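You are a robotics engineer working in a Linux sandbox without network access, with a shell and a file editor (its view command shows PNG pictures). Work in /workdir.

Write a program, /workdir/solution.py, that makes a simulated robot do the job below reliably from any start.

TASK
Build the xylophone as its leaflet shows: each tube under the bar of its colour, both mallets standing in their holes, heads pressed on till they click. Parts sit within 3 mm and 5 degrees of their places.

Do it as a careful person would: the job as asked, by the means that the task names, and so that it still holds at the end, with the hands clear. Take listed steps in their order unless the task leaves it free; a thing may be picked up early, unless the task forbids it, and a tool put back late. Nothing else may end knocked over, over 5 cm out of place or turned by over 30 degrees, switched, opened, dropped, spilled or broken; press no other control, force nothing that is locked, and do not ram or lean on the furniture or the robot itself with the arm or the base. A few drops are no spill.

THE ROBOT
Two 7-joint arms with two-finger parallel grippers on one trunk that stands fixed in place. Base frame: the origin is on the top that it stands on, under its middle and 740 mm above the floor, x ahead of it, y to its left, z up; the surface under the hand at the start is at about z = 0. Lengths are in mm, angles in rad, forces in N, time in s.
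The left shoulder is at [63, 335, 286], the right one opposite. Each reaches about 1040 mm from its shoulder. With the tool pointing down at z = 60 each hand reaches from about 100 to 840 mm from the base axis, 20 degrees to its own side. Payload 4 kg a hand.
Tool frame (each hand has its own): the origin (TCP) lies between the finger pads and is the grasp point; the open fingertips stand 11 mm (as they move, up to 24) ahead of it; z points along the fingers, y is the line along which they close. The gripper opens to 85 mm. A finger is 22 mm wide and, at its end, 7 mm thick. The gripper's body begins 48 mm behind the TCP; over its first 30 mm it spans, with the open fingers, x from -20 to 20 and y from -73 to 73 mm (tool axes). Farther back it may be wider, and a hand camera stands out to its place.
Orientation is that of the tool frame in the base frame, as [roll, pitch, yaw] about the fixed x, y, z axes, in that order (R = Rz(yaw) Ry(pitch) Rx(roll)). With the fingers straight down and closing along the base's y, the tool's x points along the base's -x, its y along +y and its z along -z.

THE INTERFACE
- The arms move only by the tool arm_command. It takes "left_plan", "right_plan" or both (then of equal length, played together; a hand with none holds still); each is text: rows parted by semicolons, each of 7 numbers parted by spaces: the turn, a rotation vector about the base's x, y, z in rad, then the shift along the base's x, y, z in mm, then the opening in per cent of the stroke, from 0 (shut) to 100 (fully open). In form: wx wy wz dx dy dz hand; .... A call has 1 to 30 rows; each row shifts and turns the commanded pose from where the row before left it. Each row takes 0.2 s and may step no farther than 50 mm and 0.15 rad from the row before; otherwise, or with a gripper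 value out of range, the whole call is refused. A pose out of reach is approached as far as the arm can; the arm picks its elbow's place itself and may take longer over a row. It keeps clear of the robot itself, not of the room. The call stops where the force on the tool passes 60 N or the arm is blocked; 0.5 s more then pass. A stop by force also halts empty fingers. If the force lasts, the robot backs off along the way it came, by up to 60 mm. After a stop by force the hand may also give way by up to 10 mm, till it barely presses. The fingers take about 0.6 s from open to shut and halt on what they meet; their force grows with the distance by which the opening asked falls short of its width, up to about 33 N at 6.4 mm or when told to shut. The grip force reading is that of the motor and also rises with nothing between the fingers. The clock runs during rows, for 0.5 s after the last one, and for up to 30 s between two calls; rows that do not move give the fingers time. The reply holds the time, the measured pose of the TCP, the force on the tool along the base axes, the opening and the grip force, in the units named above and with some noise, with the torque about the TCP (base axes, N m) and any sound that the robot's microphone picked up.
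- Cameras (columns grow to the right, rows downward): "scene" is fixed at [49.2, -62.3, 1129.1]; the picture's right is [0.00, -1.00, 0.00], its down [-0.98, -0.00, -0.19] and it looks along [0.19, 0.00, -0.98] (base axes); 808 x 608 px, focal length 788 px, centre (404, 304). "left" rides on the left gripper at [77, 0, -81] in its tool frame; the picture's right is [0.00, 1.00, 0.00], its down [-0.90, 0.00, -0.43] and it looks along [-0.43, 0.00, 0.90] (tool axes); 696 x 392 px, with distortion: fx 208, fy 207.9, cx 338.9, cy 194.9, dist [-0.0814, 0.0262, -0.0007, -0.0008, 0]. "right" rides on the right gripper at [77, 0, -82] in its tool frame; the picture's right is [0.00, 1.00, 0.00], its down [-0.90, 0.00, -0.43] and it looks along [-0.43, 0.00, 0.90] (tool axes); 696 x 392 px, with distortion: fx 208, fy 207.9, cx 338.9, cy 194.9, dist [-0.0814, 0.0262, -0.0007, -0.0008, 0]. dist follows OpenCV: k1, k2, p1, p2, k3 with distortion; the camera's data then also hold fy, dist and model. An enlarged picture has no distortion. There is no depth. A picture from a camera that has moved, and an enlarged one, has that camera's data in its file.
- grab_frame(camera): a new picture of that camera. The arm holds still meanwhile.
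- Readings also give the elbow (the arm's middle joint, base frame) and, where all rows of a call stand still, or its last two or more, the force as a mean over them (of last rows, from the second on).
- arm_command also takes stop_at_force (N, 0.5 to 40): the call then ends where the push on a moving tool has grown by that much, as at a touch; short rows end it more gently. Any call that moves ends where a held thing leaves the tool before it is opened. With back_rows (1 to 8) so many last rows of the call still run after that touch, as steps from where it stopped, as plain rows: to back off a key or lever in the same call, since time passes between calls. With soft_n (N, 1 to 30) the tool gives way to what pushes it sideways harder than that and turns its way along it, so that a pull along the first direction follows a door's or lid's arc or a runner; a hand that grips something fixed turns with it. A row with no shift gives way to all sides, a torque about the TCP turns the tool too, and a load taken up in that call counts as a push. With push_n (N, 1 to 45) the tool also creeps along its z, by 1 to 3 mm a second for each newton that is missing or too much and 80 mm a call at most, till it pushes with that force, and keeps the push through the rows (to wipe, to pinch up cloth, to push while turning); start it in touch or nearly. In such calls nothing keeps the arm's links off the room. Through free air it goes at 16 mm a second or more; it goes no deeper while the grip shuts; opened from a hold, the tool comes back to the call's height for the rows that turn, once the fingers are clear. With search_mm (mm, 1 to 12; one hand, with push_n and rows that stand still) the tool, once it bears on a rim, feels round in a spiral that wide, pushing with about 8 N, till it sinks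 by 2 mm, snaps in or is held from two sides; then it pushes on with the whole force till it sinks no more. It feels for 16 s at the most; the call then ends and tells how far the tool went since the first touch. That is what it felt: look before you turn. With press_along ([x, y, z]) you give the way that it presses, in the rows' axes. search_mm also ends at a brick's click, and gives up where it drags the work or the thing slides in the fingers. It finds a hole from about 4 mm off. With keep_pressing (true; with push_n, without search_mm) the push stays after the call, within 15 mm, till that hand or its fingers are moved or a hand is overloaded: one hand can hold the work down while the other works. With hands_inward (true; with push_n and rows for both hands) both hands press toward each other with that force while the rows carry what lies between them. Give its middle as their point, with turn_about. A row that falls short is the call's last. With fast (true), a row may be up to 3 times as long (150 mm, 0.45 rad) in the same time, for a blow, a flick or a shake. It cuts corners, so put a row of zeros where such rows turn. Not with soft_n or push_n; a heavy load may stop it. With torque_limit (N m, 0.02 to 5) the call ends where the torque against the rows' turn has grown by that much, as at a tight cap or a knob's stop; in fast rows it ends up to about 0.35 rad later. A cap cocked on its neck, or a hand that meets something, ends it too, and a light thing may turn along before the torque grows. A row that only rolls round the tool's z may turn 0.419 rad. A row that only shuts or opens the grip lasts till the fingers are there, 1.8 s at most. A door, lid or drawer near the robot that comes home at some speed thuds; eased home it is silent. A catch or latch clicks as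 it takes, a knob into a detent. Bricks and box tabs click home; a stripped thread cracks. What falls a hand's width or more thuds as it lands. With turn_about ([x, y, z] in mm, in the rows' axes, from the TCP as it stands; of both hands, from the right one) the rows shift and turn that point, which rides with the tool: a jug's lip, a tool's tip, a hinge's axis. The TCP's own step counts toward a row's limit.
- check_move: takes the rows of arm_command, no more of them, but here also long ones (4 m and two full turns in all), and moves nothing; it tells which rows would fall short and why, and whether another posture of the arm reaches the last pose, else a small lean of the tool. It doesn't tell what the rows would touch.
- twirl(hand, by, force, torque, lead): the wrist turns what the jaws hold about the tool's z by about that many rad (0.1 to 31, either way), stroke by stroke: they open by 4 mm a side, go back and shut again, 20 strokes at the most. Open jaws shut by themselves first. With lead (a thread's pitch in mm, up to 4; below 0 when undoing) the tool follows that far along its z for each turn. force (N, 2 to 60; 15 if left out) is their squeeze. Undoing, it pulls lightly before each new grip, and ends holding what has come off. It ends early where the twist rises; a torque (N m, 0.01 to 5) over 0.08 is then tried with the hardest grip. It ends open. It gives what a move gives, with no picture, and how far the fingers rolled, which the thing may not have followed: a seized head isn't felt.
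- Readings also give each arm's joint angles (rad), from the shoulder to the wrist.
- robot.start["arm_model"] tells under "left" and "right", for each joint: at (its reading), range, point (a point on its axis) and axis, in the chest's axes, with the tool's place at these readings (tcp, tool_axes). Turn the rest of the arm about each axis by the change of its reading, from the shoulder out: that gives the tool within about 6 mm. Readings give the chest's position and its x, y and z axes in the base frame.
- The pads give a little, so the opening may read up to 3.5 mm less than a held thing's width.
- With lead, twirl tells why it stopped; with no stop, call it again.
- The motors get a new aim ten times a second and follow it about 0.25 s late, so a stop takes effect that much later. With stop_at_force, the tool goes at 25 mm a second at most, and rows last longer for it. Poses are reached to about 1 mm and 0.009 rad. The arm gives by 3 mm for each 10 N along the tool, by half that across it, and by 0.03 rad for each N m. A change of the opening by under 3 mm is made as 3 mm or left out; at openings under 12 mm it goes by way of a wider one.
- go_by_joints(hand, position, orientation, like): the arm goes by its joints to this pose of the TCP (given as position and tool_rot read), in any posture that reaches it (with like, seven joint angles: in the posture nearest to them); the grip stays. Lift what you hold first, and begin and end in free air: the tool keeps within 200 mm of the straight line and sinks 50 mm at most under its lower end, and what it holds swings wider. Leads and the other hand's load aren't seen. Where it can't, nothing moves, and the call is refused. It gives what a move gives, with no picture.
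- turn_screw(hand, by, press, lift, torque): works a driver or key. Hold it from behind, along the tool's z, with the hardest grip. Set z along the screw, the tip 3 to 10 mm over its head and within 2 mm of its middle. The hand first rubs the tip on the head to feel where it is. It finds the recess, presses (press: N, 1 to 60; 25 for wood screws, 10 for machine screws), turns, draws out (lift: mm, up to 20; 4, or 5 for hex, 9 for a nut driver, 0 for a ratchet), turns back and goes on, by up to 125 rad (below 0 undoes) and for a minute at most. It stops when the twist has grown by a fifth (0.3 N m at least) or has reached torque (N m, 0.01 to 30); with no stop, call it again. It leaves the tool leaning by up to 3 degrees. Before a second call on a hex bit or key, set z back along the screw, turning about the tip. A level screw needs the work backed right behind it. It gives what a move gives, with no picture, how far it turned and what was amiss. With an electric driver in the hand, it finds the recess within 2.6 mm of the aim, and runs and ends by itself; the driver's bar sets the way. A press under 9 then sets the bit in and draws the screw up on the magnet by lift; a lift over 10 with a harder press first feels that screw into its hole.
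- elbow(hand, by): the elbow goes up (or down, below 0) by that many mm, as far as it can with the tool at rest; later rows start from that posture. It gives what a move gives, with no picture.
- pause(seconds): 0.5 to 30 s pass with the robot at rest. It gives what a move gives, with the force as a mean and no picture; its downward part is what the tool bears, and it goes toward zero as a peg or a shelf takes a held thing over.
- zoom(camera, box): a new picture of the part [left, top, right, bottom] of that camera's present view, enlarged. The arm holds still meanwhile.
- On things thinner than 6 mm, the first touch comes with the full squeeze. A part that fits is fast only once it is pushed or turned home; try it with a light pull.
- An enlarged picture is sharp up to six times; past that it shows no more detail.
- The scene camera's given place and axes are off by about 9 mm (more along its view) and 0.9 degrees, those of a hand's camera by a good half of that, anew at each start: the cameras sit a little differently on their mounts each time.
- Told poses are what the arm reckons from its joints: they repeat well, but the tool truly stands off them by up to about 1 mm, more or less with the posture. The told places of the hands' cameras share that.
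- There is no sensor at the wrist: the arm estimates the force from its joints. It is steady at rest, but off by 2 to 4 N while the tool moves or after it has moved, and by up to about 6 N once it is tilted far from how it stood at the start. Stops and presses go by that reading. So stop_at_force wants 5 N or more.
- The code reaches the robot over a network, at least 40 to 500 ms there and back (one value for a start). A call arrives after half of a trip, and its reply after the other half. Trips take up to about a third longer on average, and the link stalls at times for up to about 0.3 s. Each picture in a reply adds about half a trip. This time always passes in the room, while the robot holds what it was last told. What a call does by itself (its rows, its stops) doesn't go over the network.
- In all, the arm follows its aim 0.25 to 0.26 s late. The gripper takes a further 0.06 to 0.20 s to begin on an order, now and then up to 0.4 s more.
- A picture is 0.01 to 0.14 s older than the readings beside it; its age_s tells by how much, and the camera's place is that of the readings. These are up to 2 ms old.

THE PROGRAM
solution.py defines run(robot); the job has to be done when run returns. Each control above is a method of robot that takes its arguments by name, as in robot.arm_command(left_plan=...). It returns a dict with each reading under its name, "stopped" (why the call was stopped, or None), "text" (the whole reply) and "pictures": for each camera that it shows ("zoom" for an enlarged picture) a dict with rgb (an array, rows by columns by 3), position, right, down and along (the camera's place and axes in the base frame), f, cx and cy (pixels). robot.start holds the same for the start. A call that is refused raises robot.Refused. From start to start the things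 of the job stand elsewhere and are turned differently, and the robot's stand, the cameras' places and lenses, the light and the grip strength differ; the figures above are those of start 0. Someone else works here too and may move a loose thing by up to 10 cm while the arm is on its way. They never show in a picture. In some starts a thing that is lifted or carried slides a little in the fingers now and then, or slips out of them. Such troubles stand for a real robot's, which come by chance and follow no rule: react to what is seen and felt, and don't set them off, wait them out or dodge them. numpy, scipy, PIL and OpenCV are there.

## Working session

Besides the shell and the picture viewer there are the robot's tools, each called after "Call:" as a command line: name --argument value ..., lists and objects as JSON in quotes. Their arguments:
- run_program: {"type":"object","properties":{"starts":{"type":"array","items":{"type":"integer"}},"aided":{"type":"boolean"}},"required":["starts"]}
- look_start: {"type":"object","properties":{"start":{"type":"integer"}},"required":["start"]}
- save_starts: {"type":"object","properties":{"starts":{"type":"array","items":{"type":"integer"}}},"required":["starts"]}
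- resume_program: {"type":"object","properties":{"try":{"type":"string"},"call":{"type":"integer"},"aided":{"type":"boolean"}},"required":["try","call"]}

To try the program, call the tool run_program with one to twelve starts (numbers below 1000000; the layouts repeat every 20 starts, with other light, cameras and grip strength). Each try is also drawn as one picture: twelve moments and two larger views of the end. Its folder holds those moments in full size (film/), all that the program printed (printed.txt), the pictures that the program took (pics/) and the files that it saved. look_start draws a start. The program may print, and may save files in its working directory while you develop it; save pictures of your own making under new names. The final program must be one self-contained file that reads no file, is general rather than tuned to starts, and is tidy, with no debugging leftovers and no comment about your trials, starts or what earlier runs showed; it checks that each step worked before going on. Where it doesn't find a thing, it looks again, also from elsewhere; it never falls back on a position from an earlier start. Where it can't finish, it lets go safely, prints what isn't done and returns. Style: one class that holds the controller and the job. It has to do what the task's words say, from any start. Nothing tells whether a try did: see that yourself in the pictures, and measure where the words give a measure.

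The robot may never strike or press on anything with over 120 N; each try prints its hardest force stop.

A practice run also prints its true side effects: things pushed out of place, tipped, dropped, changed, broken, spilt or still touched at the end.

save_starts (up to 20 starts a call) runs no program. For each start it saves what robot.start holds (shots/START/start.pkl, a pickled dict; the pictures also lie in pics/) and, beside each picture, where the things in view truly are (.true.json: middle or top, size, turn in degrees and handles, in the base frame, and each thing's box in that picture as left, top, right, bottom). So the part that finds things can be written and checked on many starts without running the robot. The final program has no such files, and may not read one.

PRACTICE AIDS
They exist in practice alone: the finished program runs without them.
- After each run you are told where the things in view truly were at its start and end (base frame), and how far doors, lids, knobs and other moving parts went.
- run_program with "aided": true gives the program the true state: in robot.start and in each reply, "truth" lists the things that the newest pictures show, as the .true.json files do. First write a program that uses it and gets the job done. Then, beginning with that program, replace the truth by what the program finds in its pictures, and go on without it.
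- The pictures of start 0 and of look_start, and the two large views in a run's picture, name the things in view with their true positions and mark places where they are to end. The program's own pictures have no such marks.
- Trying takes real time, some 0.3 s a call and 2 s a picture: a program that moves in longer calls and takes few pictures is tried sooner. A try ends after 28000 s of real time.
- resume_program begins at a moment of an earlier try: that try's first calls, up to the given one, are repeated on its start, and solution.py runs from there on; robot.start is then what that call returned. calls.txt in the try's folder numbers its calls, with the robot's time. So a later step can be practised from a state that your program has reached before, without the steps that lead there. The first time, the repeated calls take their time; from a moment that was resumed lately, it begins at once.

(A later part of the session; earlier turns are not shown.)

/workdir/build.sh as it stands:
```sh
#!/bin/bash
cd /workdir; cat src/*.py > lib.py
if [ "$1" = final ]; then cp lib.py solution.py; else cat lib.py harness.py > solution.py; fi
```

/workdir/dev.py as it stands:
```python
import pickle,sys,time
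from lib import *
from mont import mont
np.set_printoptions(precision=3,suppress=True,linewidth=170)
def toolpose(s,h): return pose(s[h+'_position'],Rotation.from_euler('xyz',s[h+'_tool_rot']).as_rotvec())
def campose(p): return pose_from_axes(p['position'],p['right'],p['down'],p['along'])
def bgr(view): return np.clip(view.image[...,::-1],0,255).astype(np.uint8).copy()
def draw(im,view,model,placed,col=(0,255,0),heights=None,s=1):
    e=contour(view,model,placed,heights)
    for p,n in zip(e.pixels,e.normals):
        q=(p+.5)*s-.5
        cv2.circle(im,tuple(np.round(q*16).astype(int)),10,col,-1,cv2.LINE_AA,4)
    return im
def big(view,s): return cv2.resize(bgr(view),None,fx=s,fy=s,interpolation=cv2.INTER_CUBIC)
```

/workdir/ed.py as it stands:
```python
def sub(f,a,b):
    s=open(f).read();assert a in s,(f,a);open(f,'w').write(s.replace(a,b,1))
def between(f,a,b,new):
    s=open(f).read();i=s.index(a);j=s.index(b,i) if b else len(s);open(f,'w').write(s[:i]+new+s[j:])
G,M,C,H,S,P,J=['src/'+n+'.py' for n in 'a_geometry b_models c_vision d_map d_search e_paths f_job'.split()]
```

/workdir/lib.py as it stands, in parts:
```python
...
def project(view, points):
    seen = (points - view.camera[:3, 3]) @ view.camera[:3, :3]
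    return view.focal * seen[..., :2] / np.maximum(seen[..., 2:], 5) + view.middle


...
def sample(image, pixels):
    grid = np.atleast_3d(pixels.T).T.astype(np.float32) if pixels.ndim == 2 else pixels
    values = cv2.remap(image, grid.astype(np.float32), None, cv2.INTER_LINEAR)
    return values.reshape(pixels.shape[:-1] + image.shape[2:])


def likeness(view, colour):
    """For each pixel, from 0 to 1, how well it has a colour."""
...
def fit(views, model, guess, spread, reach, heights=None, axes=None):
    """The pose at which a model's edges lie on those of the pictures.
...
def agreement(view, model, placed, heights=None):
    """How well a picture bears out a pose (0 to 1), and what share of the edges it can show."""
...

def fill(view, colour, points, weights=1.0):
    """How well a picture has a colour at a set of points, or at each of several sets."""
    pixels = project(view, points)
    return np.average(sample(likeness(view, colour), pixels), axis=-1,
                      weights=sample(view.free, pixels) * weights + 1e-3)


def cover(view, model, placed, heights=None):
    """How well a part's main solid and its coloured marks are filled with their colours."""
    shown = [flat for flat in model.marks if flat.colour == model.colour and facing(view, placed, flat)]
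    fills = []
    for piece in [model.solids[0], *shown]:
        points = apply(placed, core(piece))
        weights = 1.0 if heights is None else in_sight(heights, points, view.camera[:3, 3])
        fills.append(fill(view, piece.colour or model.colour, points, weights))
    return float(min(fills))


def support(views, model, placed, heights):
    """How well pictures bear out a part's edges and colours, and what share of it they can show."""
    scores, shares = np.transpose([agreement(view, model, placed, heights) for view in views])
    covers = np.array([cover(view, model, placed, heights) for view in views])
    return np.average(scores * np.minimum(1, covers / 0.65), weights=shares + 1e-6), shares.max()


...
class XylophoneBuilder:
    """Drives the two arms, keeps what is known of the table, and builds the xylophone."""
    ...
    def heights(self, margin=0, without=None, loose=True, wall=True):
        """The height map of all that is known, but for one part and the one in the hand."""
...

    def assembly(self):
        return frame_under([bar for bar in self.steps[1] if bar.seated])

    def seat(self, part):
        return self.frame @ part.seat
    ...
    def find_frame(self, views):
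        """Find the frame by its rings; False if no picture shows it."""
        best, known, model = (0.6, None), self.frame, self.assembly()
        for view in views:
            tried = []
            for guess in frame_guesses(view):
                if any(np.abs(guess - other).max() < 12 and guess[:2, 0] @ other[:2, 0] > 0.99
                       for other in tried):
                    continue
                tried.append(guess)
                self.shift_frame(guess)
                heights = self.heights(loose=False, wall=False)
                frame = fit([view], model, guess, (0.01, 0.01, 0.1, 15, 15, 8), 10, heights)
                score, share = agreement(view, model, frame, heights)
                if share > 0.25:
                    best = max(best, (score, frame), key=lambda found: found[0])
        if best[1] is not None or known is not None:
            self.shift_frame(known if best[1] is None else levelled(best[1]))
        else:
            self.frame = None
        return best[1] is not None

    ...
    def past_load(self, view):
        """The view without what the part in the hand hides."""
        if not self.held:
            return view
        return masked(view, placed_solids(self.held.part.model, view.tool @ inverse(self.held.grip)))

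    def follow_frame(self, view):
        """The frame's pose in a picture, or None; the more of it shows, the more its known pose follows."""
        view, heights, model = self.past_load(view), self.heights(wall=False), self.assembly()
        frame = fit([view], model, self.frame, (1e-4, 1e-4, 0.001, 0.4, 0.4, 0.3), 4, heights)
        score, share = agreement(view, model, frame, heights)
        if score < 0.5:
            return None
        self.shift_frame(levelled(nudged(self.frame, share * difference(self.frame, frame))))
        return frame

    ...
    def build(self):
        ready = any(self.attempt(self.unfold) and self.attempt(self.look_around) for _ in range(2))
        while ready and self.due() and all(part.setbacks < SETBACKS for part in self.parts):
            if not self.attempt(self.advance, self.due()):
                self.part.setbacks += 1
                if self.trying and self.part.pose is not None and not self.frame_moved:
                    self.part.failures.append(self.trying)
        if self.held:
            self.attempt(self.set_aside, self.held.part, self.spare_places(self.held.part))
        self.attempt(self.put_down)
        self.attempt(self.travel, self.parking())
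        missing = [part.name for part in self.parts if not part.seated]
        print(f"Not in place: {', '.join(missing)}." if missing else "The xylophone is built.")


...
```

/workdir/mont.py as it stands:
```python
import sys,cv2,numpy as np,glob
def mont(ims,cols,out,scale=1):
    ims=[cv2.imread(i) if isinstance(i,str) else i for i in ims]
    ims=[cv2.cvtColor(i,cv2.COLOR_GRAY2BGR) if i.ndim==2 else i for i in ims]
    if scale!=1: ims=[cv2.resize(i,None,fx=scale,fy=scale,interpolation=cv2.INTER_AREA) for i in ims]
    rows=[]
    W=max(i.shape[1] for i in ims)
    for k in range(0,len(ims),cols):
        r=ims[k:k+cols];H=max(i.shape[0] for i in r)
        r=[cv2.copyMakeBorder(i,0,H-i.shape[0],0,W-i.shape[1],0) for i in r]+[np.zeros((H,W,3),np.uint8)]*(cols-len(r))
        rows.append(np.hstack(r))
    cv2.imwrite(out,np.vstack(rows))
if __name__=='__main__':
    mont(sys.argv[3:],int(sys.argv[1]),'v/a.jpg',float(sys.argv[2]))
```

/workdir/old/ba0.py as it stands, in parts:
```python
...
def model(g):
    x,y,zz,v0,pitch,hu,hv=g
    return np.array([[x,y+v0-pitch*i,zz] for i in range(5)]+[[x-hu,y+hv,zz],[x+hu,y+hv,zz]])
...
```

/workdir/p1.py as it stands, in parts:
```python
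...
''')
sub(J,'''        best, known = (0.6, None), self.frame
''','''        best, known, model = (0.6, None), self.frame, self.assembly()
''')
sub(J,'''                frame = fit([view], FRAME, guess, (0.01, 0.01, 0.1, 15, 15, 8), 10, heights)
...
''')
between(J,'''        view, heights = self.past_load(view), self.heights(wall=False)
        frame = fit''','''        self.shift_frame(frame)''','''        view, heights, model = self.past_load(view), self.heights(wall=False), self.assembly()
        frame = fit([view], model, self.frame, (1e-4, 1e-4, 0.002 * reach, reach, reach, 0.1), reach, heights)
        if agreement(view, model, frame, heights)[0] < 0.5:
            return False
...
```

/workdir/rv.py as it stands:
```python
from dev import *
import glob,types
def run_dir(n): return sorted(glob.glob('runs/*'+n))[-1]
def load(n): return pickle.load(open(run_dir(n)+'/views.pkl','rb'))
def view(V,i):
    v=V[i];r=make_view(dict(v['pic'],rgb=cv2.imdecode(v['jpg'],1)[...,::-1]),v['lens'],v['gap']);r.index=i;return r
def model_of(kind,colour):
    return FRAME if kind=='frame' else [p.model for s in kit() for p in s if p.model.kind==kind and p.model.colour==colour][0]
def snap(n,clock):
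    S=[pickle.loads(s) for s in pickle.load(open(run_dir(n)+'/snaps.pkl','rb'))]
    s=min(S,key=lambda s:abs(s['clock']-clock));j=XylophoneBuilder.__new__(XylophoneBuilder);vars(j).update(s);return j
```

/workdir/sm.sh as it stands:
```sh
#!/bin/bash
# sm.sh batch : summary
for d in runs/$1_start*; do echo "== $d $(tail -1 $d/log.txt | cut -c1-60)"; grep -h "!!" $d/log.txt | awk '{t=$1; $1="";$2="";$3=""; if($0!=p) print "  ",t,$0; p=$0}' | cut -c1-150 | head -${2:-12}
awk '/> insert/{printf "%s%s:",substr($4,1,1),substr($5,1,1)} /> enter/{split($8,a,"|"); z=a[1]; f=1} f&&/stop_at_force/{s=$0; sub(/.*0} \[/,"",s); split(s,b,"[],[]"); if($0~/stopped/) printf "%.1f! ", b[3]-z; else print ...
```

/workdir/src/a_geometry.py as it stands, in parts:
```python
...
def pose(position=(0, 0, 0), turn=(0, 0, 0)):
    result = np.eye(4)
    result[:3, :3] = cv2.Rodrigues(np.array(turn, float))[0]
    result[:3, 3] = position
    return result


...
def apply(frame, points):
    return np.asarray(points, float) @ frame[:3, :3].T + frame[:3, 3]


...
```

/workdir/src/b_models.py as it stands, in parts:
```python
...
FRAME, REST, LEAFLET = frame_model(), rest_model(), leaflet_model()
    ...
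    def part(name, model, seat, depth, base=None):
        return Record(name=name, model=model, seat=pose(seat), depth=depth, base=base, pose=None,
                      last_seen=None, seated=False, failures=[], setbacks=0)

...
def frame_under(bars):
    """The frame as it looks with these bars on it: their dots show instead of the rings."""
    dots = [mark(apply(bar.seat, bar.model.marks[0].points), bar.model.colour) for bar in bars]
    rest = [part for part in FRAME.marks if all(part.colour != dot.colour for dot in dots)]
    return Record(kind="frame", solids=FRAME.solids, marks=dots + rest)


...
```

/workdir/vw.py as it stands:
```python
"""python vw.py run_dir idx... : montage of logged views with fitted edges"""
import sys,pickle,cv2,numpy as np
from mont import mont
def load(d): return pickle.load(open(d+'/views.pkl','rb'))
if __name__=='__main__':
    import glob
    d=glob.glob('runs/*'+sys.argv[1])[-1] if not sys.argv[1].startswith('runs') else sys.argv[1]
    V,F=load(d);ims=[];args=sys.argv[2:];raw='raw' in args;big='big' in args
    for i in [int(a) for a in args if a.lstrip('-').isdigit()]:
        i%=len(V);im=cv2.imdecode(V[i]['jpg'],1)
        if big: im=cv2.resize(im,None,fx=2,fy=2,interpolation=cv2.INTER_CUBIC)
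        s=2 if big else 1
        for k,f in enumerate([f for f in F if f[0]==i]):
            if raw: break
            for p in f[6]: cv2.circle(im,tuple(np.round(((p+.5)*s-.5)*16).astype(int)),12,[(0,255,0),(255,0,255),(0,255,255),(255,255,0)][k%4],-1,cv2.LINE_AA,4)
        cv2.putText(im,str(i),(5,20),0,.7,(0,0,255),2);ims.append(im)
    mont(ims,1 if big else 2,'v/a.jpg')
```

```bash
cd /workdir && cat > t19.py <<'EOF'
from rv import *
import collections,os
R=collections.defaultdict(list)
for d in sorted(glob.glob('runs/014_*'))[int(sys.argv[1])::2]:
    n=d[5:];V,F=load(n);S=[pickle.loads(s) for s in pickle.load(open(d+'/snaps.pkl','rb'))]
    def job_at(clock):
        s=[s for s in S if s['clock']<=clock+.01];s=s[-1] if s else S[0];j=XylophoneBuilder.__new__(XylophoneBuilder);vars(j).update(s);j.held=None;return j,s
    for f in F:
        if f[1]=='sits':
            j,s=job_at(V[f[0]]['clock']-.1);p=s['arg'][0];v=view(V,f[0])
            if not hasattr(p,'model') or V[f[0]]['clock']-s['clock']>40 or f[2]!=p.model.kind: continue
            H=j.heights(without=p,wall=False);sc,sh=support([v],p.model,f[5],H)
            R[f[2]].append((sc,sh,cover(v,p.model,f[5],H),f[5][2,3]-f[4][2,3]))
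            if sc<.62 or sh<.35: print(n,f[0],f[2],f[3],np.round(R[f[2]][-1],2))
    j,s=job_at(0)
    for i in (8,10,11,13):
        v=view(V,i)
        for p in j.parts[:12]:
            seat,H=j.seat(p),j.heights(without=p,wall=False)
            pl=fit([v],p.model,seat,(0.02,0.02,0.005,0.4,0.4,4),4,H,pose(apply(seat,(0,0,p.depth/2))))
            R['empty '+p.model.kind].append((*support([v],p.model,pl,H),cover(v,p.model,pl,H),0))
for k,v in R.items(): v=np.array(v);print(k,len(v),'min',v.min(0).round(2),'med',np.median(v,0).round(2),'max',v.max(0).round(2))
EOF
python t19.py 0 > o1.txt & python t19.py 1 > o2.txt; wait; cat o1.txt o2.txt
```

```text
014_start154 14 tube green [0. 0. 0. 0.]
014_start154 15 tube green [0. 0. 0. 0.]
014_start154 16 tube green [0. 0. 0. 0.]
014_start154 17 tube green [0. 0. 0. 0.]
014_start154 18 tube green [ 0.    0.89  0.01 -1.84]
014_start154 19 tube green [0. 0. 0. 0.]
014_start154 20 tube green [0. 0. 0. 0.]
014_start154 65 bar red [0.55 0.35 0.99 3.23]
tube 35 min [ 0.    0.    0.   -1.84] med [ 0.96  0.86  0.98 -0.06] max [0.99 0.91 1.   0.94]
bar 25 min [ 0.55  0.35  0.49 -1.33] med [ 0.87  0.9   0.96 -0.04] max [0.91 0.95 0.99 3.23]
stick 6 min [ 0.75  0.61  0.95 -1.42] med [ 0.92  0.62  0.98 -0.89] max [ 0.95  0.64  0.99 -0.06]
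empty tube 120 min [-0.   0.8  0.   0. ] med [0.02 0.9  0.03 0.  ] max [0.22 1.   0.31 0.  ]
empty bar 120 min [-0.    0.61  0.    0.  ] med [0.01 0.91 0.14 0.  ] max [0.11 1.   0.29 0.  ]
empty stick 48 min [0. 0. 0. 0.] med [0.   0.43 0.   0.  ] max [0.01 0.69 0.04 0.  ]
014_start153 84 stick black [ 0.    0.38  0.   -0.73]
tube 30 min [ 0.93  0.8   0.74 -2.21] med [ 0.97  0.88  0.98 -0.53] max [0.98 0.91 1.   1.1 ]
bar 30 min [ 0.7   0.83  0.57 -1.09] med [0.84 0.91 0.94 0.01] max [0.9  0.98 0.99 2.25]
stick 8 min [ 0.    0.38  0.   -1.21] med [ 0.93  0.62  0.96 -0.67] max [ 0.97  0.63  0.99 -0.07]
empty tube 120 min [0.   0.83 0.   0.  ] med [0.02 0.93 0.02 0.  ] max [0.18 1.   0.25 0.  ]
empty bar 120 min [-0.01  0.72  0.    0.  ] med [0.01 0.9  0.11 0.  ] max [0.19 1.   0.44 0.  ]
empty stick 48 min [0. 0. 0. 0.] med [0.  0.6 0.  0. ] max [0.03 0.69 0.08 0.  ]
```

```bash
cd /workdir && grep "view84" runs/014_start153/log.txt | cut -c1-200; python vw.py 014_start153 84 83
```

```text
 499.5   fit follow_frame frame view84 at [379.1 -10.2   0.3] d [ 0.    -0.     0.003] [-0.3  0.1 -0. ] agree 0.50 0.45
 499.5   > sits mallet stick view84
 499.5    fit sits stick view84 at [ 410.9 -125.4   30.6] d [-0.001 -0.005  0.   ] [ 0.2  0.1 -0.7] agree 0.97 0.38
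```

View /workdir/v/a.jpg

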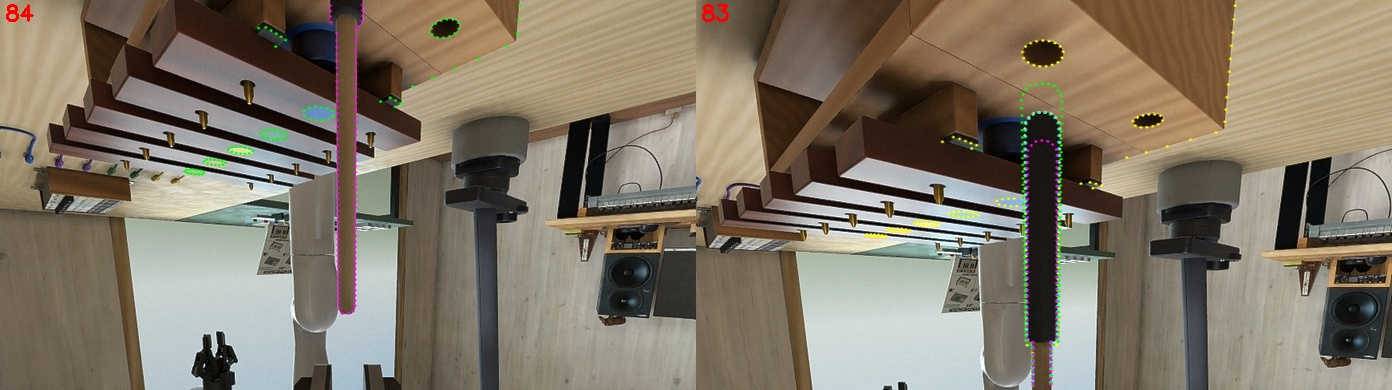

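```bash
cd /workdir && cat > p5.py <<'EOF'
from ed import *
between(S,"def fill(view","def cover(",'''def fill(view, colour, points, weights=1.0):
    """How little a picture lacks a colour at a set of points, or at each of several sets."""
    pixels = project(view, points)
    weights = weights * sample(view.free, pixels)
    lack = (1 - sample(likeness(view, colour), pixels)) * weights
    return 1 - lack.sum(axis=-1) / (weights.sum(axis=-1) + 0.1)


''')
sub(J,'''        view, heights, model = self.past_load(view), self.heights(wall=False), self.assembly()
        frame = fit([view], model, self.frame, (1e-4, 1e-4, 0.001, 0.4, 0.4, 0.3), 4, heights)
        score, share = agreement(view, model, frame, heights)
        if score < 0.5:''','''        view, heights = self.past_load(view), self.heights(wall=False)
        frame = fit([view], FRAME, self.frame, (1e-4, 1e-4, 0.001, 0.4, 0.4, 0.3), 4, heights)
        score, share = agreement(view, FRAME, frame, heights)
        if share and score < 0.5:''')
sub(J,'''    def assembly(self):
        return frame_under([bar for bar in self.steps[1] if bar.seated])

''','')
sub(J,"        best, known, model = (0.6, None), self.frame, self.assembly()\n","        best, known = (0.6, None), self.frame\n        model = frame_under([bar for bar in self.steps[1] if bar.seated])\n")
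sub(J," and self.part.pose is not None and not self.frame_moved:"," and self.part.pose is not None:")
sub('sm.sh','substr($4,1,1),substr($5,1,1)','substr($4,1,1),substr($5,1,1)')
EOF
python p5.py && ./build.sh && python -c "import solution" && rm -f log.txt
```

```text
(no output)
```

Call:
run_program --starts '[163,173,169,172,174,162,176,160]' --aided true

```text
start 163: the program ran to its end; ended at 685 s after 462 calls; force stops 0; side effects: none; picture: runs/015_start163/film.png
truly, at the start (base frame, mm): red resonator tube middle [149.0, -619.0, 37.0], turned -52.0 degrees; red-dot bar middle [305.0, -104.0, 6.0], turned -94.0 degrees; orange resonator tube middle [219.0, -480.0, 33.0], turned -8.0 degrees; orange-dot bar middle [262.0, -227.0, 6.0], turned -99.0 degrees; yellow resonator tube middle [297.0, -644.0, 29.0], turned -96.0 degrees; yellow-dot bar middle [370.0, 31.0, 6.0], turned 86.0 degrees; green resonator tube middle [198.0, -298.0, 24.0], turned -127.0 degrees; green-dot bar middle [348.0, -167.0, 6.0], turned -91.0 degrees; blue resonator tube middle [247.0, -645.0, 21.0], turned 77.0 degrees; blue-dot bar middle [362.0, -39.0, 6.0], turned -84.0 degrees; mallet stick middle [463.0, -754.0, 19.0], turned -106.0 degrees; mallet stick middle [449.0, -801.0, 19.0], turned -106.0 degrees; mallet head middle [350.0, -742.0, 12.0], turned 97.0 degrees; mallet head middle [213.0, -593.0, 12.0], turned -57.0 degrees; brown pizza-style box inner wall middle [195.0, -941.0, 2.0], turned to -0.0 degrees (shut 90.0, open 0.0); brown pizza-style box wall top middle [195.0, -970.0, 2.0], turned to -0.0 degrees (shut 90.0, open 0.0)
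truly, at the end (base frame, mm): red resonator tube middle [329.0, -305.0, 51.0], turned 75.0 degrees; red-dot bar middle [329.0, -304.0, 100.0], turned -90.0 degrees; orange resonator tube middle [328.0, -348.0, 55.0], turned -41.0 degrees; orange-dot bar middle [329.0, -348.0, 100.0], turned -90.0 degrees; yellow resonator tube middle [328.0, -389.0, 59.0], turned -94.0 degrees; yellow-dot bar middle [329.0, -389.0, 100.0], turned 90.0 degrees; green resonator tube middle [327.0, -431.0, 64.0], turned -104.0 degrees; green-dot bar middle [328.0, -430.0, 100.0], turned -90.0 degrees; blue resonator tube middle [328.0, -473.0, 67.0], turned 75.0 degrees; blue-dot bar middle [328.0, -473.0, 100.0], turned -90.0 degrees; mallet stick middle [296.0, -525.0, 116.0], turned -23.0 degrees; mallet stick middle [360.0, -525.0, 116.0], turned -28.0 degrees; mallet head middle [296.0, -525.0, 199.0], turned 102.0 degrees; mallet head middle [360.0, -525.0, 199.0], turned 45.0 degrees
truly, parts that move: brown pizza-style box inner wall turns from 90 (shut) to 0 (open) degrees: -0 at the start, -0 to -0 on the way, -0 at the end; brown pizza-style box wall top turns from 90 (shut) to 0 (open) degrees: -0 at the start, -0 to -0 on the way, -0 at the end
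Setback: the red bar is not where it was.
Setback: the frame is not where it was.
Setback: the right hand did not get there.
Setback: the first stick does not sit.
Setback: the frame is not where it was.
The xylophone is built.

start 173: the program ran to its end; ended at 996 s after 559 calls; force stops 0; side effects: none; picture: runs/015_start173/film.png
truly, at the start (base frame, mm): red resonator tube middle [434.0, -199.0, 37.0], turned -28.0 degrees; red-dot bar middle [419.0, 301.0, 6.0], turned -89.0 degrees; orange resonator tube middle [487.0, -93.0, 33.0], turned 131.0 degrees; orange-dot bar middle [200.0, 99.0, 6.0], turned -61.0 degrees; yellow resonator tube middle [169.0, -140.0, 29.0], turned 32.0 degrees; yellow-dot bar middle [364.0, 423.0, 6.0], turned -83.0 degrees; green resonator tube middle [230.0, -107.0, 24.0], turned 178.0 degrees; green-dot bar middle [290.0, 234.0, 6.0], turned -84.0 degrees; blue resonator tube middle [372.0, -325.0, 21.0], turned 12.0 degrees; blue-dot bar middle [371.0, 360.0, 6.0], turned -88.0 degrees; mallet stick middle [511.0, -331.0, 19.0], turned -88.0 degrees; mallet stick middle [512.0, -380.0, 19.0], turned -88.0 degrees; mallet head middle [278.0, -275.0, 12.0], turned 76.0 degrees; mallet head middle [341.0, -197.0, 12.0], turned 46.0 degrees; xylophone leaflet middle [630.0, 9.0, 133.0], turned -90.0 degrees; xylophone frame middle [378.0, -10.0, 57.0], turned -90.0 degrees
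truly, at the end (base frame, mm): red resonator tube middle [378.0, 95.0, 51.0], turned 16.0 degrees; red-dot bar middle [379.0, 94.0, 100.0], turned -90.0 degrees; orange resonator tube middle [378.0, 53.0, 55.0], turned 163.0 degrees; orange-dot bar middle [379.0, 54.0, 100.0], turned -90.0 degrees; yellow resonator tube middle [378.0, 11.0, 59.0], turned -88.0 degrees; yellow-dot bar middle [379.0, 11.0, 100.0], turned -90.0 degrees; green resonator tube middle [378.0, -31.0, 64.0], turned 178.0 degrees; green-dot bar middle [378.0, -31.0, 100.0], turned -90.0 degrees; blue resonator tube middle [379.0, -73.0, 67.0], turned 45.0 degrees; blue-dot bar middle [377.0, -73.0, 100.0], turned -90.0 degrees; mallet stick middle [512.0, -379.0, 19.0], turned -88.0 degrees; mallet stick middle [410.0, -125.0, 116.0], turned 34.0 degrees; mallet head middle [278.0, -275.0, 12.0], turned 76.0 degrees; mallet head middle [341.0, -197.0, 12.0], turned 46.0 degrees; brown pizza-style box right front ear middle [127.0, -601.0, 2.0], turned to -0.0 degrees (shut 90.0, open 0.0); brown pizza-style box right side middle [127.0, -703.0, 2.0], turned to 0.0 degrees (shut 90.0, open 0.0)
truly, parts that move: brown pizza-style box right front ear turns from 90 (shut) to 0 (open) degrees: -0 at the start, -0 to -0 on the way, -0 at the end; brown pizza-style box right side turns from 90 (shut) to 0 (open) degrees: 0 at the start, 0 to 0 on the way, 0 at the end; brown pizza-style box left front ear turns from 90 (shut) to 0 (open) degrees: -0 at the start, -0 to -0 on the way, -0 at the end; brown pizza-style box front wall turns from 90 (shut) to 0 (open) degrees: -0 at the start, -0 to -0 on the way, -0 at the end; brown pizza-style box wall top turns from 90 (shut) to 0 (open) degrees: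 -0 at the start, -0 to -0 on the way, -0 at the end; brown pizza-style box inner wall turns from 90 (shut) to 0 (open) degrees: -0 at the start, -0 to -0 on the way, -0 at the end
Setback: the frame is not where it was.
Setback: the frame is not where it was.
Setback: the frame is not where it was.
Setback: the first stick does not sit.
Setback: the first stick is not where it was.
Setback: the frame is not where it was.
Setback: the frame is not where it was.
Setback: the frame is not where it was.
Setback: the frame is not where it was.
Setback: the frame is not where it was.
Setback: the frame is not where it was.
Setback: the frame is not where it was.
Setback: the frame is not where it was.
Not in place: second stick, first head, second head.

start 169: the program ran to its end; ended at 604 s after 412 calls; force stops 0; side effects: none; picture: runs/015_start169/film.png
truly, at the start (base frame, mm): red resonator tube middle [603.0, -374.0, 37.0], turned -6.0 degrees; red-dot bar middle [298.0, 192.0, 6.0], turned -84.0 degrees; orange resonator tube middle [165.0, -371.0, 33.0], turned 152.0 degrees; orange-dot bar middle [159.0, -22.0, 6.0], turned 1.0 degrees; yellow resonator tube middle [421.0, -333.0, 29.0], turned -3.0 degrees; yellow-dot bar middle [486.0, 319.0, 6.0], turned -93.0 degrees; green resonator tube middle [241.0, -73.0, 24.0], turned 29.0 degrees; green-dot bar middle [375.0, 85.0, 6.0], turned -109.0 degrees; blue resonator tube middle [267.0, -313.0, 21.0], turned -92.0 degrees; blue-dot bar middle [394.0, 265.0, 6.0], turned -86.0 degrees; mallet stick middle [428.0, -429.0, 19.0], turned -76.0 degrees; mallet stick middle [441.0, -476.0, 19.0], turned -76.0 degrees; mallet head middle [168.0, -245.0, 12.0], turned 31.0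 degrees; mallet head middle [331.0, -333.0, 12.0], turned 117.0 degrees; xylophone leaflet middle [615.0, -112.0, 133.0], turned -91.0 degrees; stick rest middle [434.0, -453.0, 10.0], turned -76.0 degrees
truly, at the end (base frame, mm): red resonator tube middle [377.0, -5.0, 51.0], turned 11.0 degrees; red-dot bar middle [379.0, -5.0, 100.0], turned -90.0 degrees; orange-dot bar middle [379.0, -47.0, 100.0], turned -90.0 degrees; yellow resonator tube middle [378.0, -89.0, 59.0], turned 55.0 degrees; yellow-dot bar middle [377.0, -89.0, 100.0], turned -90.0 degrees; green resonator tube middle [378.0, -131.0, 64.0], turned 29.0 degrees; green-dot bar middle [377.0, -130.0, 100.0], turned -90.0 degrees; blue resonator tube middle [379.0, -173.0, 67.0], turned 1.0 degrees; blue-dot bar middle [377.0, -172.0, 100.0], turned -90.0 degrees; mallet stick middle [346.0, -226.0, 116.0], turned 176.0 degrees; mallet stick middle [410.0, -225.0, 116.0], turned 140.0 degrees; mallet head middle [410.0, -225.0, 199.0], turned -14.0 degrees; mallet head middle [346.0, -225.0, 199.0], turned 127.0 degrees; brown pizza-style box right front ear middle [127.0, -701.0, 2.0], turned to -0.0 degrees (shut 90.0, open 0.0); brown pizza-style box inner wall middle [245.0, -641.0, 2.0], turned to -0.0 degrees (shut 90.0, open 0.0); brown pizza-style box wall top middle [245.0, -670.0, 2.0], turned to -0.0 degrees (shut 90.0, open 0.0)
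truly, parts that move: brown pizza-style box right front ear turns from 90 (shut) to 0 (open) degrees: -0 at the start, -0 to -0 on the way, -0 at the end; brown pizza-style box inner wall turns from 90 (shut) to 0 (open) degrees: -0 at the start, -0 to -0 on the way, -0 at the end; brown pizza-style box left front ear turns from 90 (shut) to 0 (open) degrees: -0 at the start, -0 to -0 on the way, -0 at the end; brown pizza-style box wall top turns from 90 (shut) to 0 (open) degrees: -0 at the start, -0 to -0 on the way, -0 at the end
Setback: the yellow bar slipped out.
The xylophone is built.

start 172: the program ran to its end; ended at 645 s after 403 calls; force stops 0; side effects: none; picture: runs/015_start172/film.png
truly, at the start (base frame, mm): red resonator tube middle [183.0, -208.0, 37.0], turned 95.0 degrees; red-dot bar middle [329.0, 197.0, 6.0], turned 95.0 degrees; orange resonator tube middle [229.0, -439.0, 33.0], turned -84.0 degrees; orange-dot bar middle [341.0, 66.0, 6.0], turned -95.0 degrees; yellow resonator tube middle [191.0, -303.0, 29.0], turned -40.0 degrees; yellow-dot bar middle [451.0, 319.0, 6.0], turned -79.0 degrees; green resonator tube middle [250.0, -254.0, 24.0], turned -134.0 degrees; green-dot bar middle [365.0, 132.0, 6.0], turned -92.0 degrees; blue resonator tube middle [488.0, -295.0, 21.0], turned -96.0 degrees; blue-dot bar middle [398.0, 249.0, 6.0], turned -89.0 degrees; mallet stick middle [432.0, -428.0, 19.0], turned -83.0 degrees; mallet stick middle [438.0, -476.0, 19.0], turned -83.0 degrees; mallet head middle [241.0, -136.0, 12.0], turned 157.0 degrees; mallet head middle [420.0, -337.0, 12.0], turned -137.0 degrees; xylophone leaflet middle [627.0, -86.0, 133.0], turned -89.0 degrees; xylophone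 frame middle [378.0, -110.0, 57.0], turned -90.0 degrees
truly, at the end (base frame, mm): red-dot bar middle [378.0, -5.0, 100.0], turned 90.0 degrees; orange resonator tube middle [378.0, -47.0, 55.0], turned 8.0 degrees; orange-dot bar middle [379.0, -48.0, 100.0], turned 90.0 degrees; yellow-dot bar middle [377.0, -89.0, 100.0], turned -89.0 degrees; green resonator tube middle [378.0, -131.0, 64.0], turned -120.0 degrees; green-dot bar middle [377.0, -131.0, 100.0], turned -91.0 degrees; blue resonator tube middle [377.0, -173.0, 67.0], turned -69.0 degrees; blue-dot bar middle [378.0, -174.0, 100.0], turned -90.0 degrees; mallet stick middle [346.0, -225.0, 116.0], turned -178.0 degrees; mallet stick middle [410.0, -225.0, 116.0], turned 137.0 degrees; mallet head middle [346.0, -225.0, 199.0], turned 82.0 degrees; mallet head middle [410.0, -225.0, 199.0], turned -113.0 degrees; brown pizza-style box right front ear middle [127.0, -701.0, 2.0], turned to -0.0 degrees (shut 90.0, open 0.0); brown pizza-style box inner wall middle [245.0, -641.0, 2.0], turned to -0.0 degrees (shut 90.0, open 0.0); brown pizza-style box wall top middle [245.0, -670.0, 2.0], turned to -0.0 degrees (shut 90.0, open 0.0); brown pizza-style box front wall middle [245.0, -700.0, 2.0], turned to -0.0 degrees (shut 90.0, open 0.0)
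truly, parts that move: brown pizza-style box right front ear turns from 90 (shut) to 0 (open) degrees: -0 at the start, -0 to -0 on the way, -0 at the end; brown pizza-style box inner wall turns from 90 (shut) to 0 (open) degrees: -0 at the start, -0 to -0 on the way, -0 at the end; brown pizza-style box left front ear turns from 90 (shut) to 0 (open) degrees: -0 at the start, -0 to -0 on the way, -0 at the end; brown pizza-style box wall top turns from 90 (shut) to 0 (open) degrees: -0 at the start, -0 to -0 on the way, -0 at the end; brown pizza-style box front wall turns from 90 (shut) to 0 (open) degrees: -0 at the start, -0 to -0 on the way, -0 at the end
The xylophone is built.

start 174: the program ran to its end; ended at 634 s after 425 calls; force stops 0; side effects: none; picture: runs/015_start174/film.png
truly, at the start (base frame, mm): red resonator tube middle [437.0, -755.0, 37.0], turned -68.0 degrees; red-dot bar middle [246.0, -169.0, 6.0], turned 89.0 degrees; orange resonator tube middle [369.0, -719.0, 33.0], turned 77.0 degrees; orange-dot bar middle [252.0, -277.0, 6.0], turned -94.0 degrees; yellow resonator tube middle [75.0, -511.0, 29.0], turned 173.0 degrees; yellow-dot bar middle [322.0, -44.0, 6.0], turned -90.0 degrees; green resonator tube middle [-4.0, -602.0, 24.0], turned 108.0 degrees; green-dot bar middle [269.0, -219.0, 6.0], turned -91.0 degrees; blue resonator tube middle [113.0, -561.0, 21.0], turned -95.0 degrees; blue-dot bar middle [135.0, -87.0, 6.0], turned 103.0 degrees; mallet stick middle [213.0, -752.0, 19.0], turned -119.0 degrees; mallet stick middle [190.0, -795.0, 19.0], turned -119.0 degrees; mallet head middle [333.0, -820.0, 12.0], turned -154.0 degrees; mallet head middle [311.0, -673.0, 12.0], turned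 2.0 degrees; stick rest middle [201.0, -774.0, 10.0], turned -119.0 degrees; brown pizza-style box inner wall middle [95.0, -991.0, 2.0], turned to -0.0 degrees (shut 90.0, open 0.0)
truly, at the end (base frame, mm): red resonator tube middle [228.0, -355.0, 51.0], turned 25.0 degrees; red-dot bar middle [229.0, -355.0, 100.0], turned 90.0 degrees; orange resonator tube middle [228.0, -397.0, 55.0], turned 62.0 degrees; orange-dot bar middle [228.0, -397.0, 100.0], turned -90.0 degrees; yellow resonator tube middle [228.0, -439.0, 59.0], turned -71.0 degrees; yellow-dot bar middle [229.0, -438.0, 100.0], turned -90.0 degrees; green resonator tube middle [228.0, -480.0, 64.0], turned 170.0 degrees; green-dot bar middle [229.0, -481.0, 100.0], turned -90.0 degrees; blue resonator tube middle [228.0, -522.0, 67.0], turned -93.0 degrees; blue-dot bar middle [228.0, -523.0, 100.0], turned 90.0 degrees; mallet stick middle [196.0, -575.0, 116.0], turned 30.0 degrees; mallet stick middle [260.0, -576.0, 116.0], turned 2.0 degrees; mallet head middle [260.0, -576.0, 199.0], turned -150.0 degrees; mallet head middle [196.0, -575.0, 199.0], turned -9.0 degrees; xylophone frame middle [228.0, -460.0, 57.0], turned -90.0 degrees; stick rest middle [202.0, -773.0, 10.0], turned -118.0 degrees
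truly, parts that move: brown pizza-style box inner wall turns from 90 (shut) to 0 (open) degrees: -0 at the start, -0 to -0 on the way, -0 at the end; brown pizza-style box left front ear turns from 90 (shut) to 0 (open) degrees: -0 at the start, -0 to -0 on the way, -0 at the end
Setback: the blue bar slipped out.
Setback: the blue bar slipped out.
The xylophone is built.

start 162: the program ran to its end; ended at 619 s after 434 calls; force stops 0; side effects: none; picture: runs/015_start162/film.png
truly, at the start (base frame, mm): red resonator tube middle [211.0, -265.0, 37.0], turned -58.0 degrees; red-dot bar middle [337.0, 284.0, 6.0], turned -81.0 degrees; orange resonator tube middle [240.0, -34.0, 33.0], turned 11.0 degrees; orange-dot bar middle [151.0, 26.0, 6.0], turned 156.0 degrees; yellow resonator tube middle [318.0, -236.0, 29.0], turned 141.0 degrees; yellow-dot bar middle [439.0, 428.0, 6.0], turned -99.0 degrees; green resonator tube middle [422.0, -221.0, 24.0], turned 175.0 degrees; green-dot bar middle [381.0, 205.0, 6.0], turned 96.0 degrees; blue resonator tube middle [477.0, 109.0, 21.0], turned -98.0 degrees; blue-dot bar middle [540.0, 280.0, 6.0], turned 100.0 degrees; mallet stick middle [346.0, -334.0, 19.0], turned -58.0 degrees; mallet stick middle [371.0, -376.0, 19.0], turned -59.0 degrees; mallet head middle [213.0, -112.0, 12.0], turned -29.0 degrees; mallet head middle [277.0, 101.0, 12.0], turned 4.0 degrees; xylophone frame middle [378.0, -10.0, 57.0], turned -90.0 degrees; stick rest middle [359.0, -355.0, 10.0], turned -58.0 degrees
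truly, at the end (base frame, mm): red resonator tube middle [378.0, 96.0, 51.0], turned -177.0 degrees; red-dot bar middle [379.0, 95.0, 100.0], turned -90.0 degrees; orange resonator tube middle [379.0, 54.0, 55.0], turned 15.0 degrees; orange-dot bar middle [379.0, 54.0, 100.0], turned -90.0 degrees; yellow resonator tube middle [378.0, 11.0, 59.0], turned 138.0 degrees; yellow-dot bar middle [379.0, 12.0, 100.0], turned -90.0 degrees; green resonator tube middle [378.0, -31.0, 64.0], turned 166.0 degrees; green-dot bar middle [379.0, -30.0, 100.0], turned 90.0 degrees; blue resonator tube middle [378.0, -73.0, 67.0], turned -131.0 degrees; blue-dot bar middle [379.0, -73.0, 100.0], turned 90.0 degrees; mallet stick middle [346.0, -125.0, 116.0], turned 177.0 degrees; mallet stick middle [411.0, -125.0, 116.0], turned 59.0 degrees; mallet head middle [346.0, -125.0, 199.0], turned -133.0 degrees; mallet head middle [411.0, -125.0, 199.0], turned -57.0 degrees; yellow plug middle [223.0, 624.0, 6.0], turned 148.0 degrees; brown pizza-style box right front ear middle [127.0, -601.0, 2.0], turned to -0.0 degrees (shut 90.0, open 0.0)
truly, parts that move: brown pizza-style box right front ear turns from 90 (shut) to 0 (open) degrees: -0 at the start, -0 to -0 on the way, -0 at the end; brown pizza-style box right side turns from 90 (shut) to 0 (open) degrees: 0 at the start, 0 to 0 on the way, 0 at the end; brown pizza-style box left front ear turns from 90 (shut) to 0 (open) degrees: -0 at the start, -0 to -0 on the way, -0 at the end; brown pizza-style box front wall turns from 90 (shut) to 0 (open) degrees: -0 at the start, -0 to -0 on the way, -0 at the end; brown pizza-style box wall top turns from 90 (shut) to 0 (open) degrees: -0 at the start, -0 to -0 on the way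, -0 at the end; brown pizza-style box inner wall turns from 90 (shut) to 0 (open) degrees: -0 at the start, -0 to -0 on the way, -0 at the end
Setback: the yellow bar slipped out.
Setback: the green bar is not where it was.
The xylophone is built.

start 176: the program ran to its end; ended at 619 s after 427 calls; force stops 0; side effects: none; picture: runs/015_start176/film.png
truly, at the start (base frame, mm): red resonator tube middle [197.0, -358.0, 37.0], turned 76.0 degrees; red-dot bar middle [425.0, -67.0, 6.0], turned -92.0 degrees; orange resonator tube middle [491.0, -586.0, 33.0], turned 61.0 degrees; orange-dot bar middle [376.0, -168.0, 6.0], turned -94.0 degrees; yellow resonator tube middle [487.0, -400.0, 29.0], turned 156.0 degrees; yellow-dot bar middle [488.0, 63.0, 6.0], turned -82.0 degrees; green resonator tube middle [157.0, -706.0, 24.0], turned -9.0 degrees; green-dot bar middle [398.0, -117.0, 6.0], turned -91.0 degrees; blue resonator tube middle [198.0, -559.0, 21.0], turned 158.0 degrees; blue-dot bar middle [294.0, 11.0, 6.0], turned -73.0 degrees; mallet stick middle [400.0, -672.0, 19.0], turned -93.0 degrees; mallet stick middle [397.0, -720.0, 19.0], turned -93.0 degrees; mallet head middle [402.0, -552.0, 12.0], turned 178.0 degrees; mallet head middle [266.0, -411.0, 12.0], turned -9.0 degrees; xylophone frame middle [378.0, -360.0, 57.0], turned -90.0 degrees; xylophone leaflet middle [632.0, -360.0, 133.0], turned -90.0 degrees
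truly, at the end (base frame, mm): red resonator tube middle [378.0, -254.0, 51.0], turned -146.0 degrees; red-dot bar middle [379.0, -255.0, 100.0], turned -90.0 degrees; orange resonator tube middle [378.0, -297.0, 55.0], turned 152.0 degrees; orange-dot bar middle [378.0, -298.0, 100.0], turned 90.0 degrees; yellow resonator tube middle [378.0, -339.0, 59.0], turned 109.0 degrees; yellow-dot bar middle [378.0, -339.0, 100.0], turned -90.0 degrees; green resonator tube middle [378.0, -380.0, 64.0], turned 8.0 degrees; green-dot bar middle [378.0, -382.0, 100.0], turned -90.0 degrees; blue resonator tube middle [378.0, -423.0, 67.0], turned -154.0 degrees; blue-dot bar middle [378.0, -423.0, 100.0], turned -90.0 degrees; mallet stick middle [410.0, -475.0, 116.0], turned 130.0 degrees; mallet stick middle [346.0, -475.0, 116.0], turned 4.0 degrees; mallet head middle [410.0, -475.0, 199.0], turned -138.0 degrees; mallet head middle [347.0, -475.0, 199.0], turned 81.0 degrees
truly, parts that move: brown pizza-style box inner wall turns from 90 (shut) to 0 (open) degrees: -0 at the start, -0 to -0 on the way, -0 at the end; brown pizza-style box wall top turns from 90 (shut) to 0 (open) degrees: -0 at the start, -0 to -0 on the way, -0 at the end; brown pizza-style box left front ear turns from 90 (shut) to 0 (open) degrees: -0 at the start, -0 to -0 on the way, -0 at the end
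The xylophone is built.

start 160: the program ran to its end; ended at 687 s after 372 calls; force stops 0; side effects: none; picture: runs/015_start160/film.png
truly, at the start (base frame, mm): red resonator tube middle [317.0, -357.0, 37.0], turned -146.0 degrees; red-dot bar middle [351.0, 202.0, 6.0], turned -90.0 degrees; orange resonator tube middle [182.0, -164.0, 33.0], turned 13.0 degrees; orange-dot bar middle [404.0, 72.0, 6.0], turned -80.0 degrees; yellow resonator tube middle [278.0, -203.0, 29.0], turned 1.0 degrees; yellow-dot bar middle [501.0, 320.0, 6.0], turned -74.0 degrees; green resonator tube middle [205.0, -76.0, 24.0], turned -167.0 degrees; green-dot bar middle [342.0, 150.0, 6.0], turned -95.0 degrees; blue resonator tube middle [480.0, -178.0, 21.0], turned 116.0 degrees; blue-dot bar middle [398.0, 249.0, 6.0], turned -89.0 degrees; mallet stick middle [371.0, -416.0, 19.0], turned -93.0 degrees; mallet stick middle [368.0, -464.0, 19.0], turned -94.0 degrees; mallet head middle [413.0, -296.0, 12.0], turned -75.0 degrees; mallet head middle [488.0, -480.0, 12.0], turned -35.0 degrees; xylophone leaflet middle [615.0, -120.0, 133.0], turned -91.0 degrees; xylophone frame middle [378.0, -110.0, 57.0], turned -90.0 degrees
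truly, at the end (base frame, mm): red resonator tube middle [378.0, -5.0, 51.0], turned -25.0 degrees; red-dot bar middle [379.0, -5.0, 100.0], turned -90.0 degrees; orange resonator tube middle [378.0, -47.0, 55.0], turned -31.0 degrees; orange-dot bar middle [379.0, -47.0, 100.0], turned -90.0 degrees; yellow resonator tube middle [377.0, -88.0, 59.0], turned -45.0 degrees; yellow-dot bar middle [377.0, -89.0, 100.0], turned -90.0 degrees; green resonator tube middle [378.0, -130.0, 64.0], turned -152.0 degrees; green-dot bar middle [378.0, -130.0, 100.0], turned -90.0 degrees; blue resonator tube middle [378.0, -172.0, 67.0], turned 86.0 degrees; blue-dot bar middle [377.0, -172.0, 100.0], turned -90.0 degrees; mallet stick middle [345.0, -225.0, 116.0], turned 172.0 degrees; mallet stick middle [410.0, -225.0, 116.0], turned 98.0 degrees; mallet head middle [410.0, -225.0, 199.0], turned 22.0 degrees; mallet head middle [346.0, -225.0, 199.0], turned -9.0 degrees; brown pizza-style box right front ear middle [127.0, -701.0, 2.0], turned to -0.0 degrees (shut 90.0, open 0.0); brown pizza-style box inner wall middle [245.0, -641.0, 2.0], turned to -0.0 degrees (shut 90.0, open 0.0)
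truly, parts that move: brown pizza-style box right front ear turns from 90 (shut) to 0 (open) degrees: -0 at the start, -0 to -0 on the way, -0 at the end; brown pizza-style box inner wall turns from 90 (shut) to 0 (open) degrees: -0 at the start, -0 to -0 on the way, -0 at the end; brown pizza-style box left front ear turns from 90 (shut) to 0 (open) degrees: -0 at the start, -0 to -0 on the way, -0 at the end; brown pizza-style box wall top turns from 90 (shut) to 0 (open) degrees: -0 at the start, -0 to -0 on the way, -0 at the end
The xylophone is built.
```

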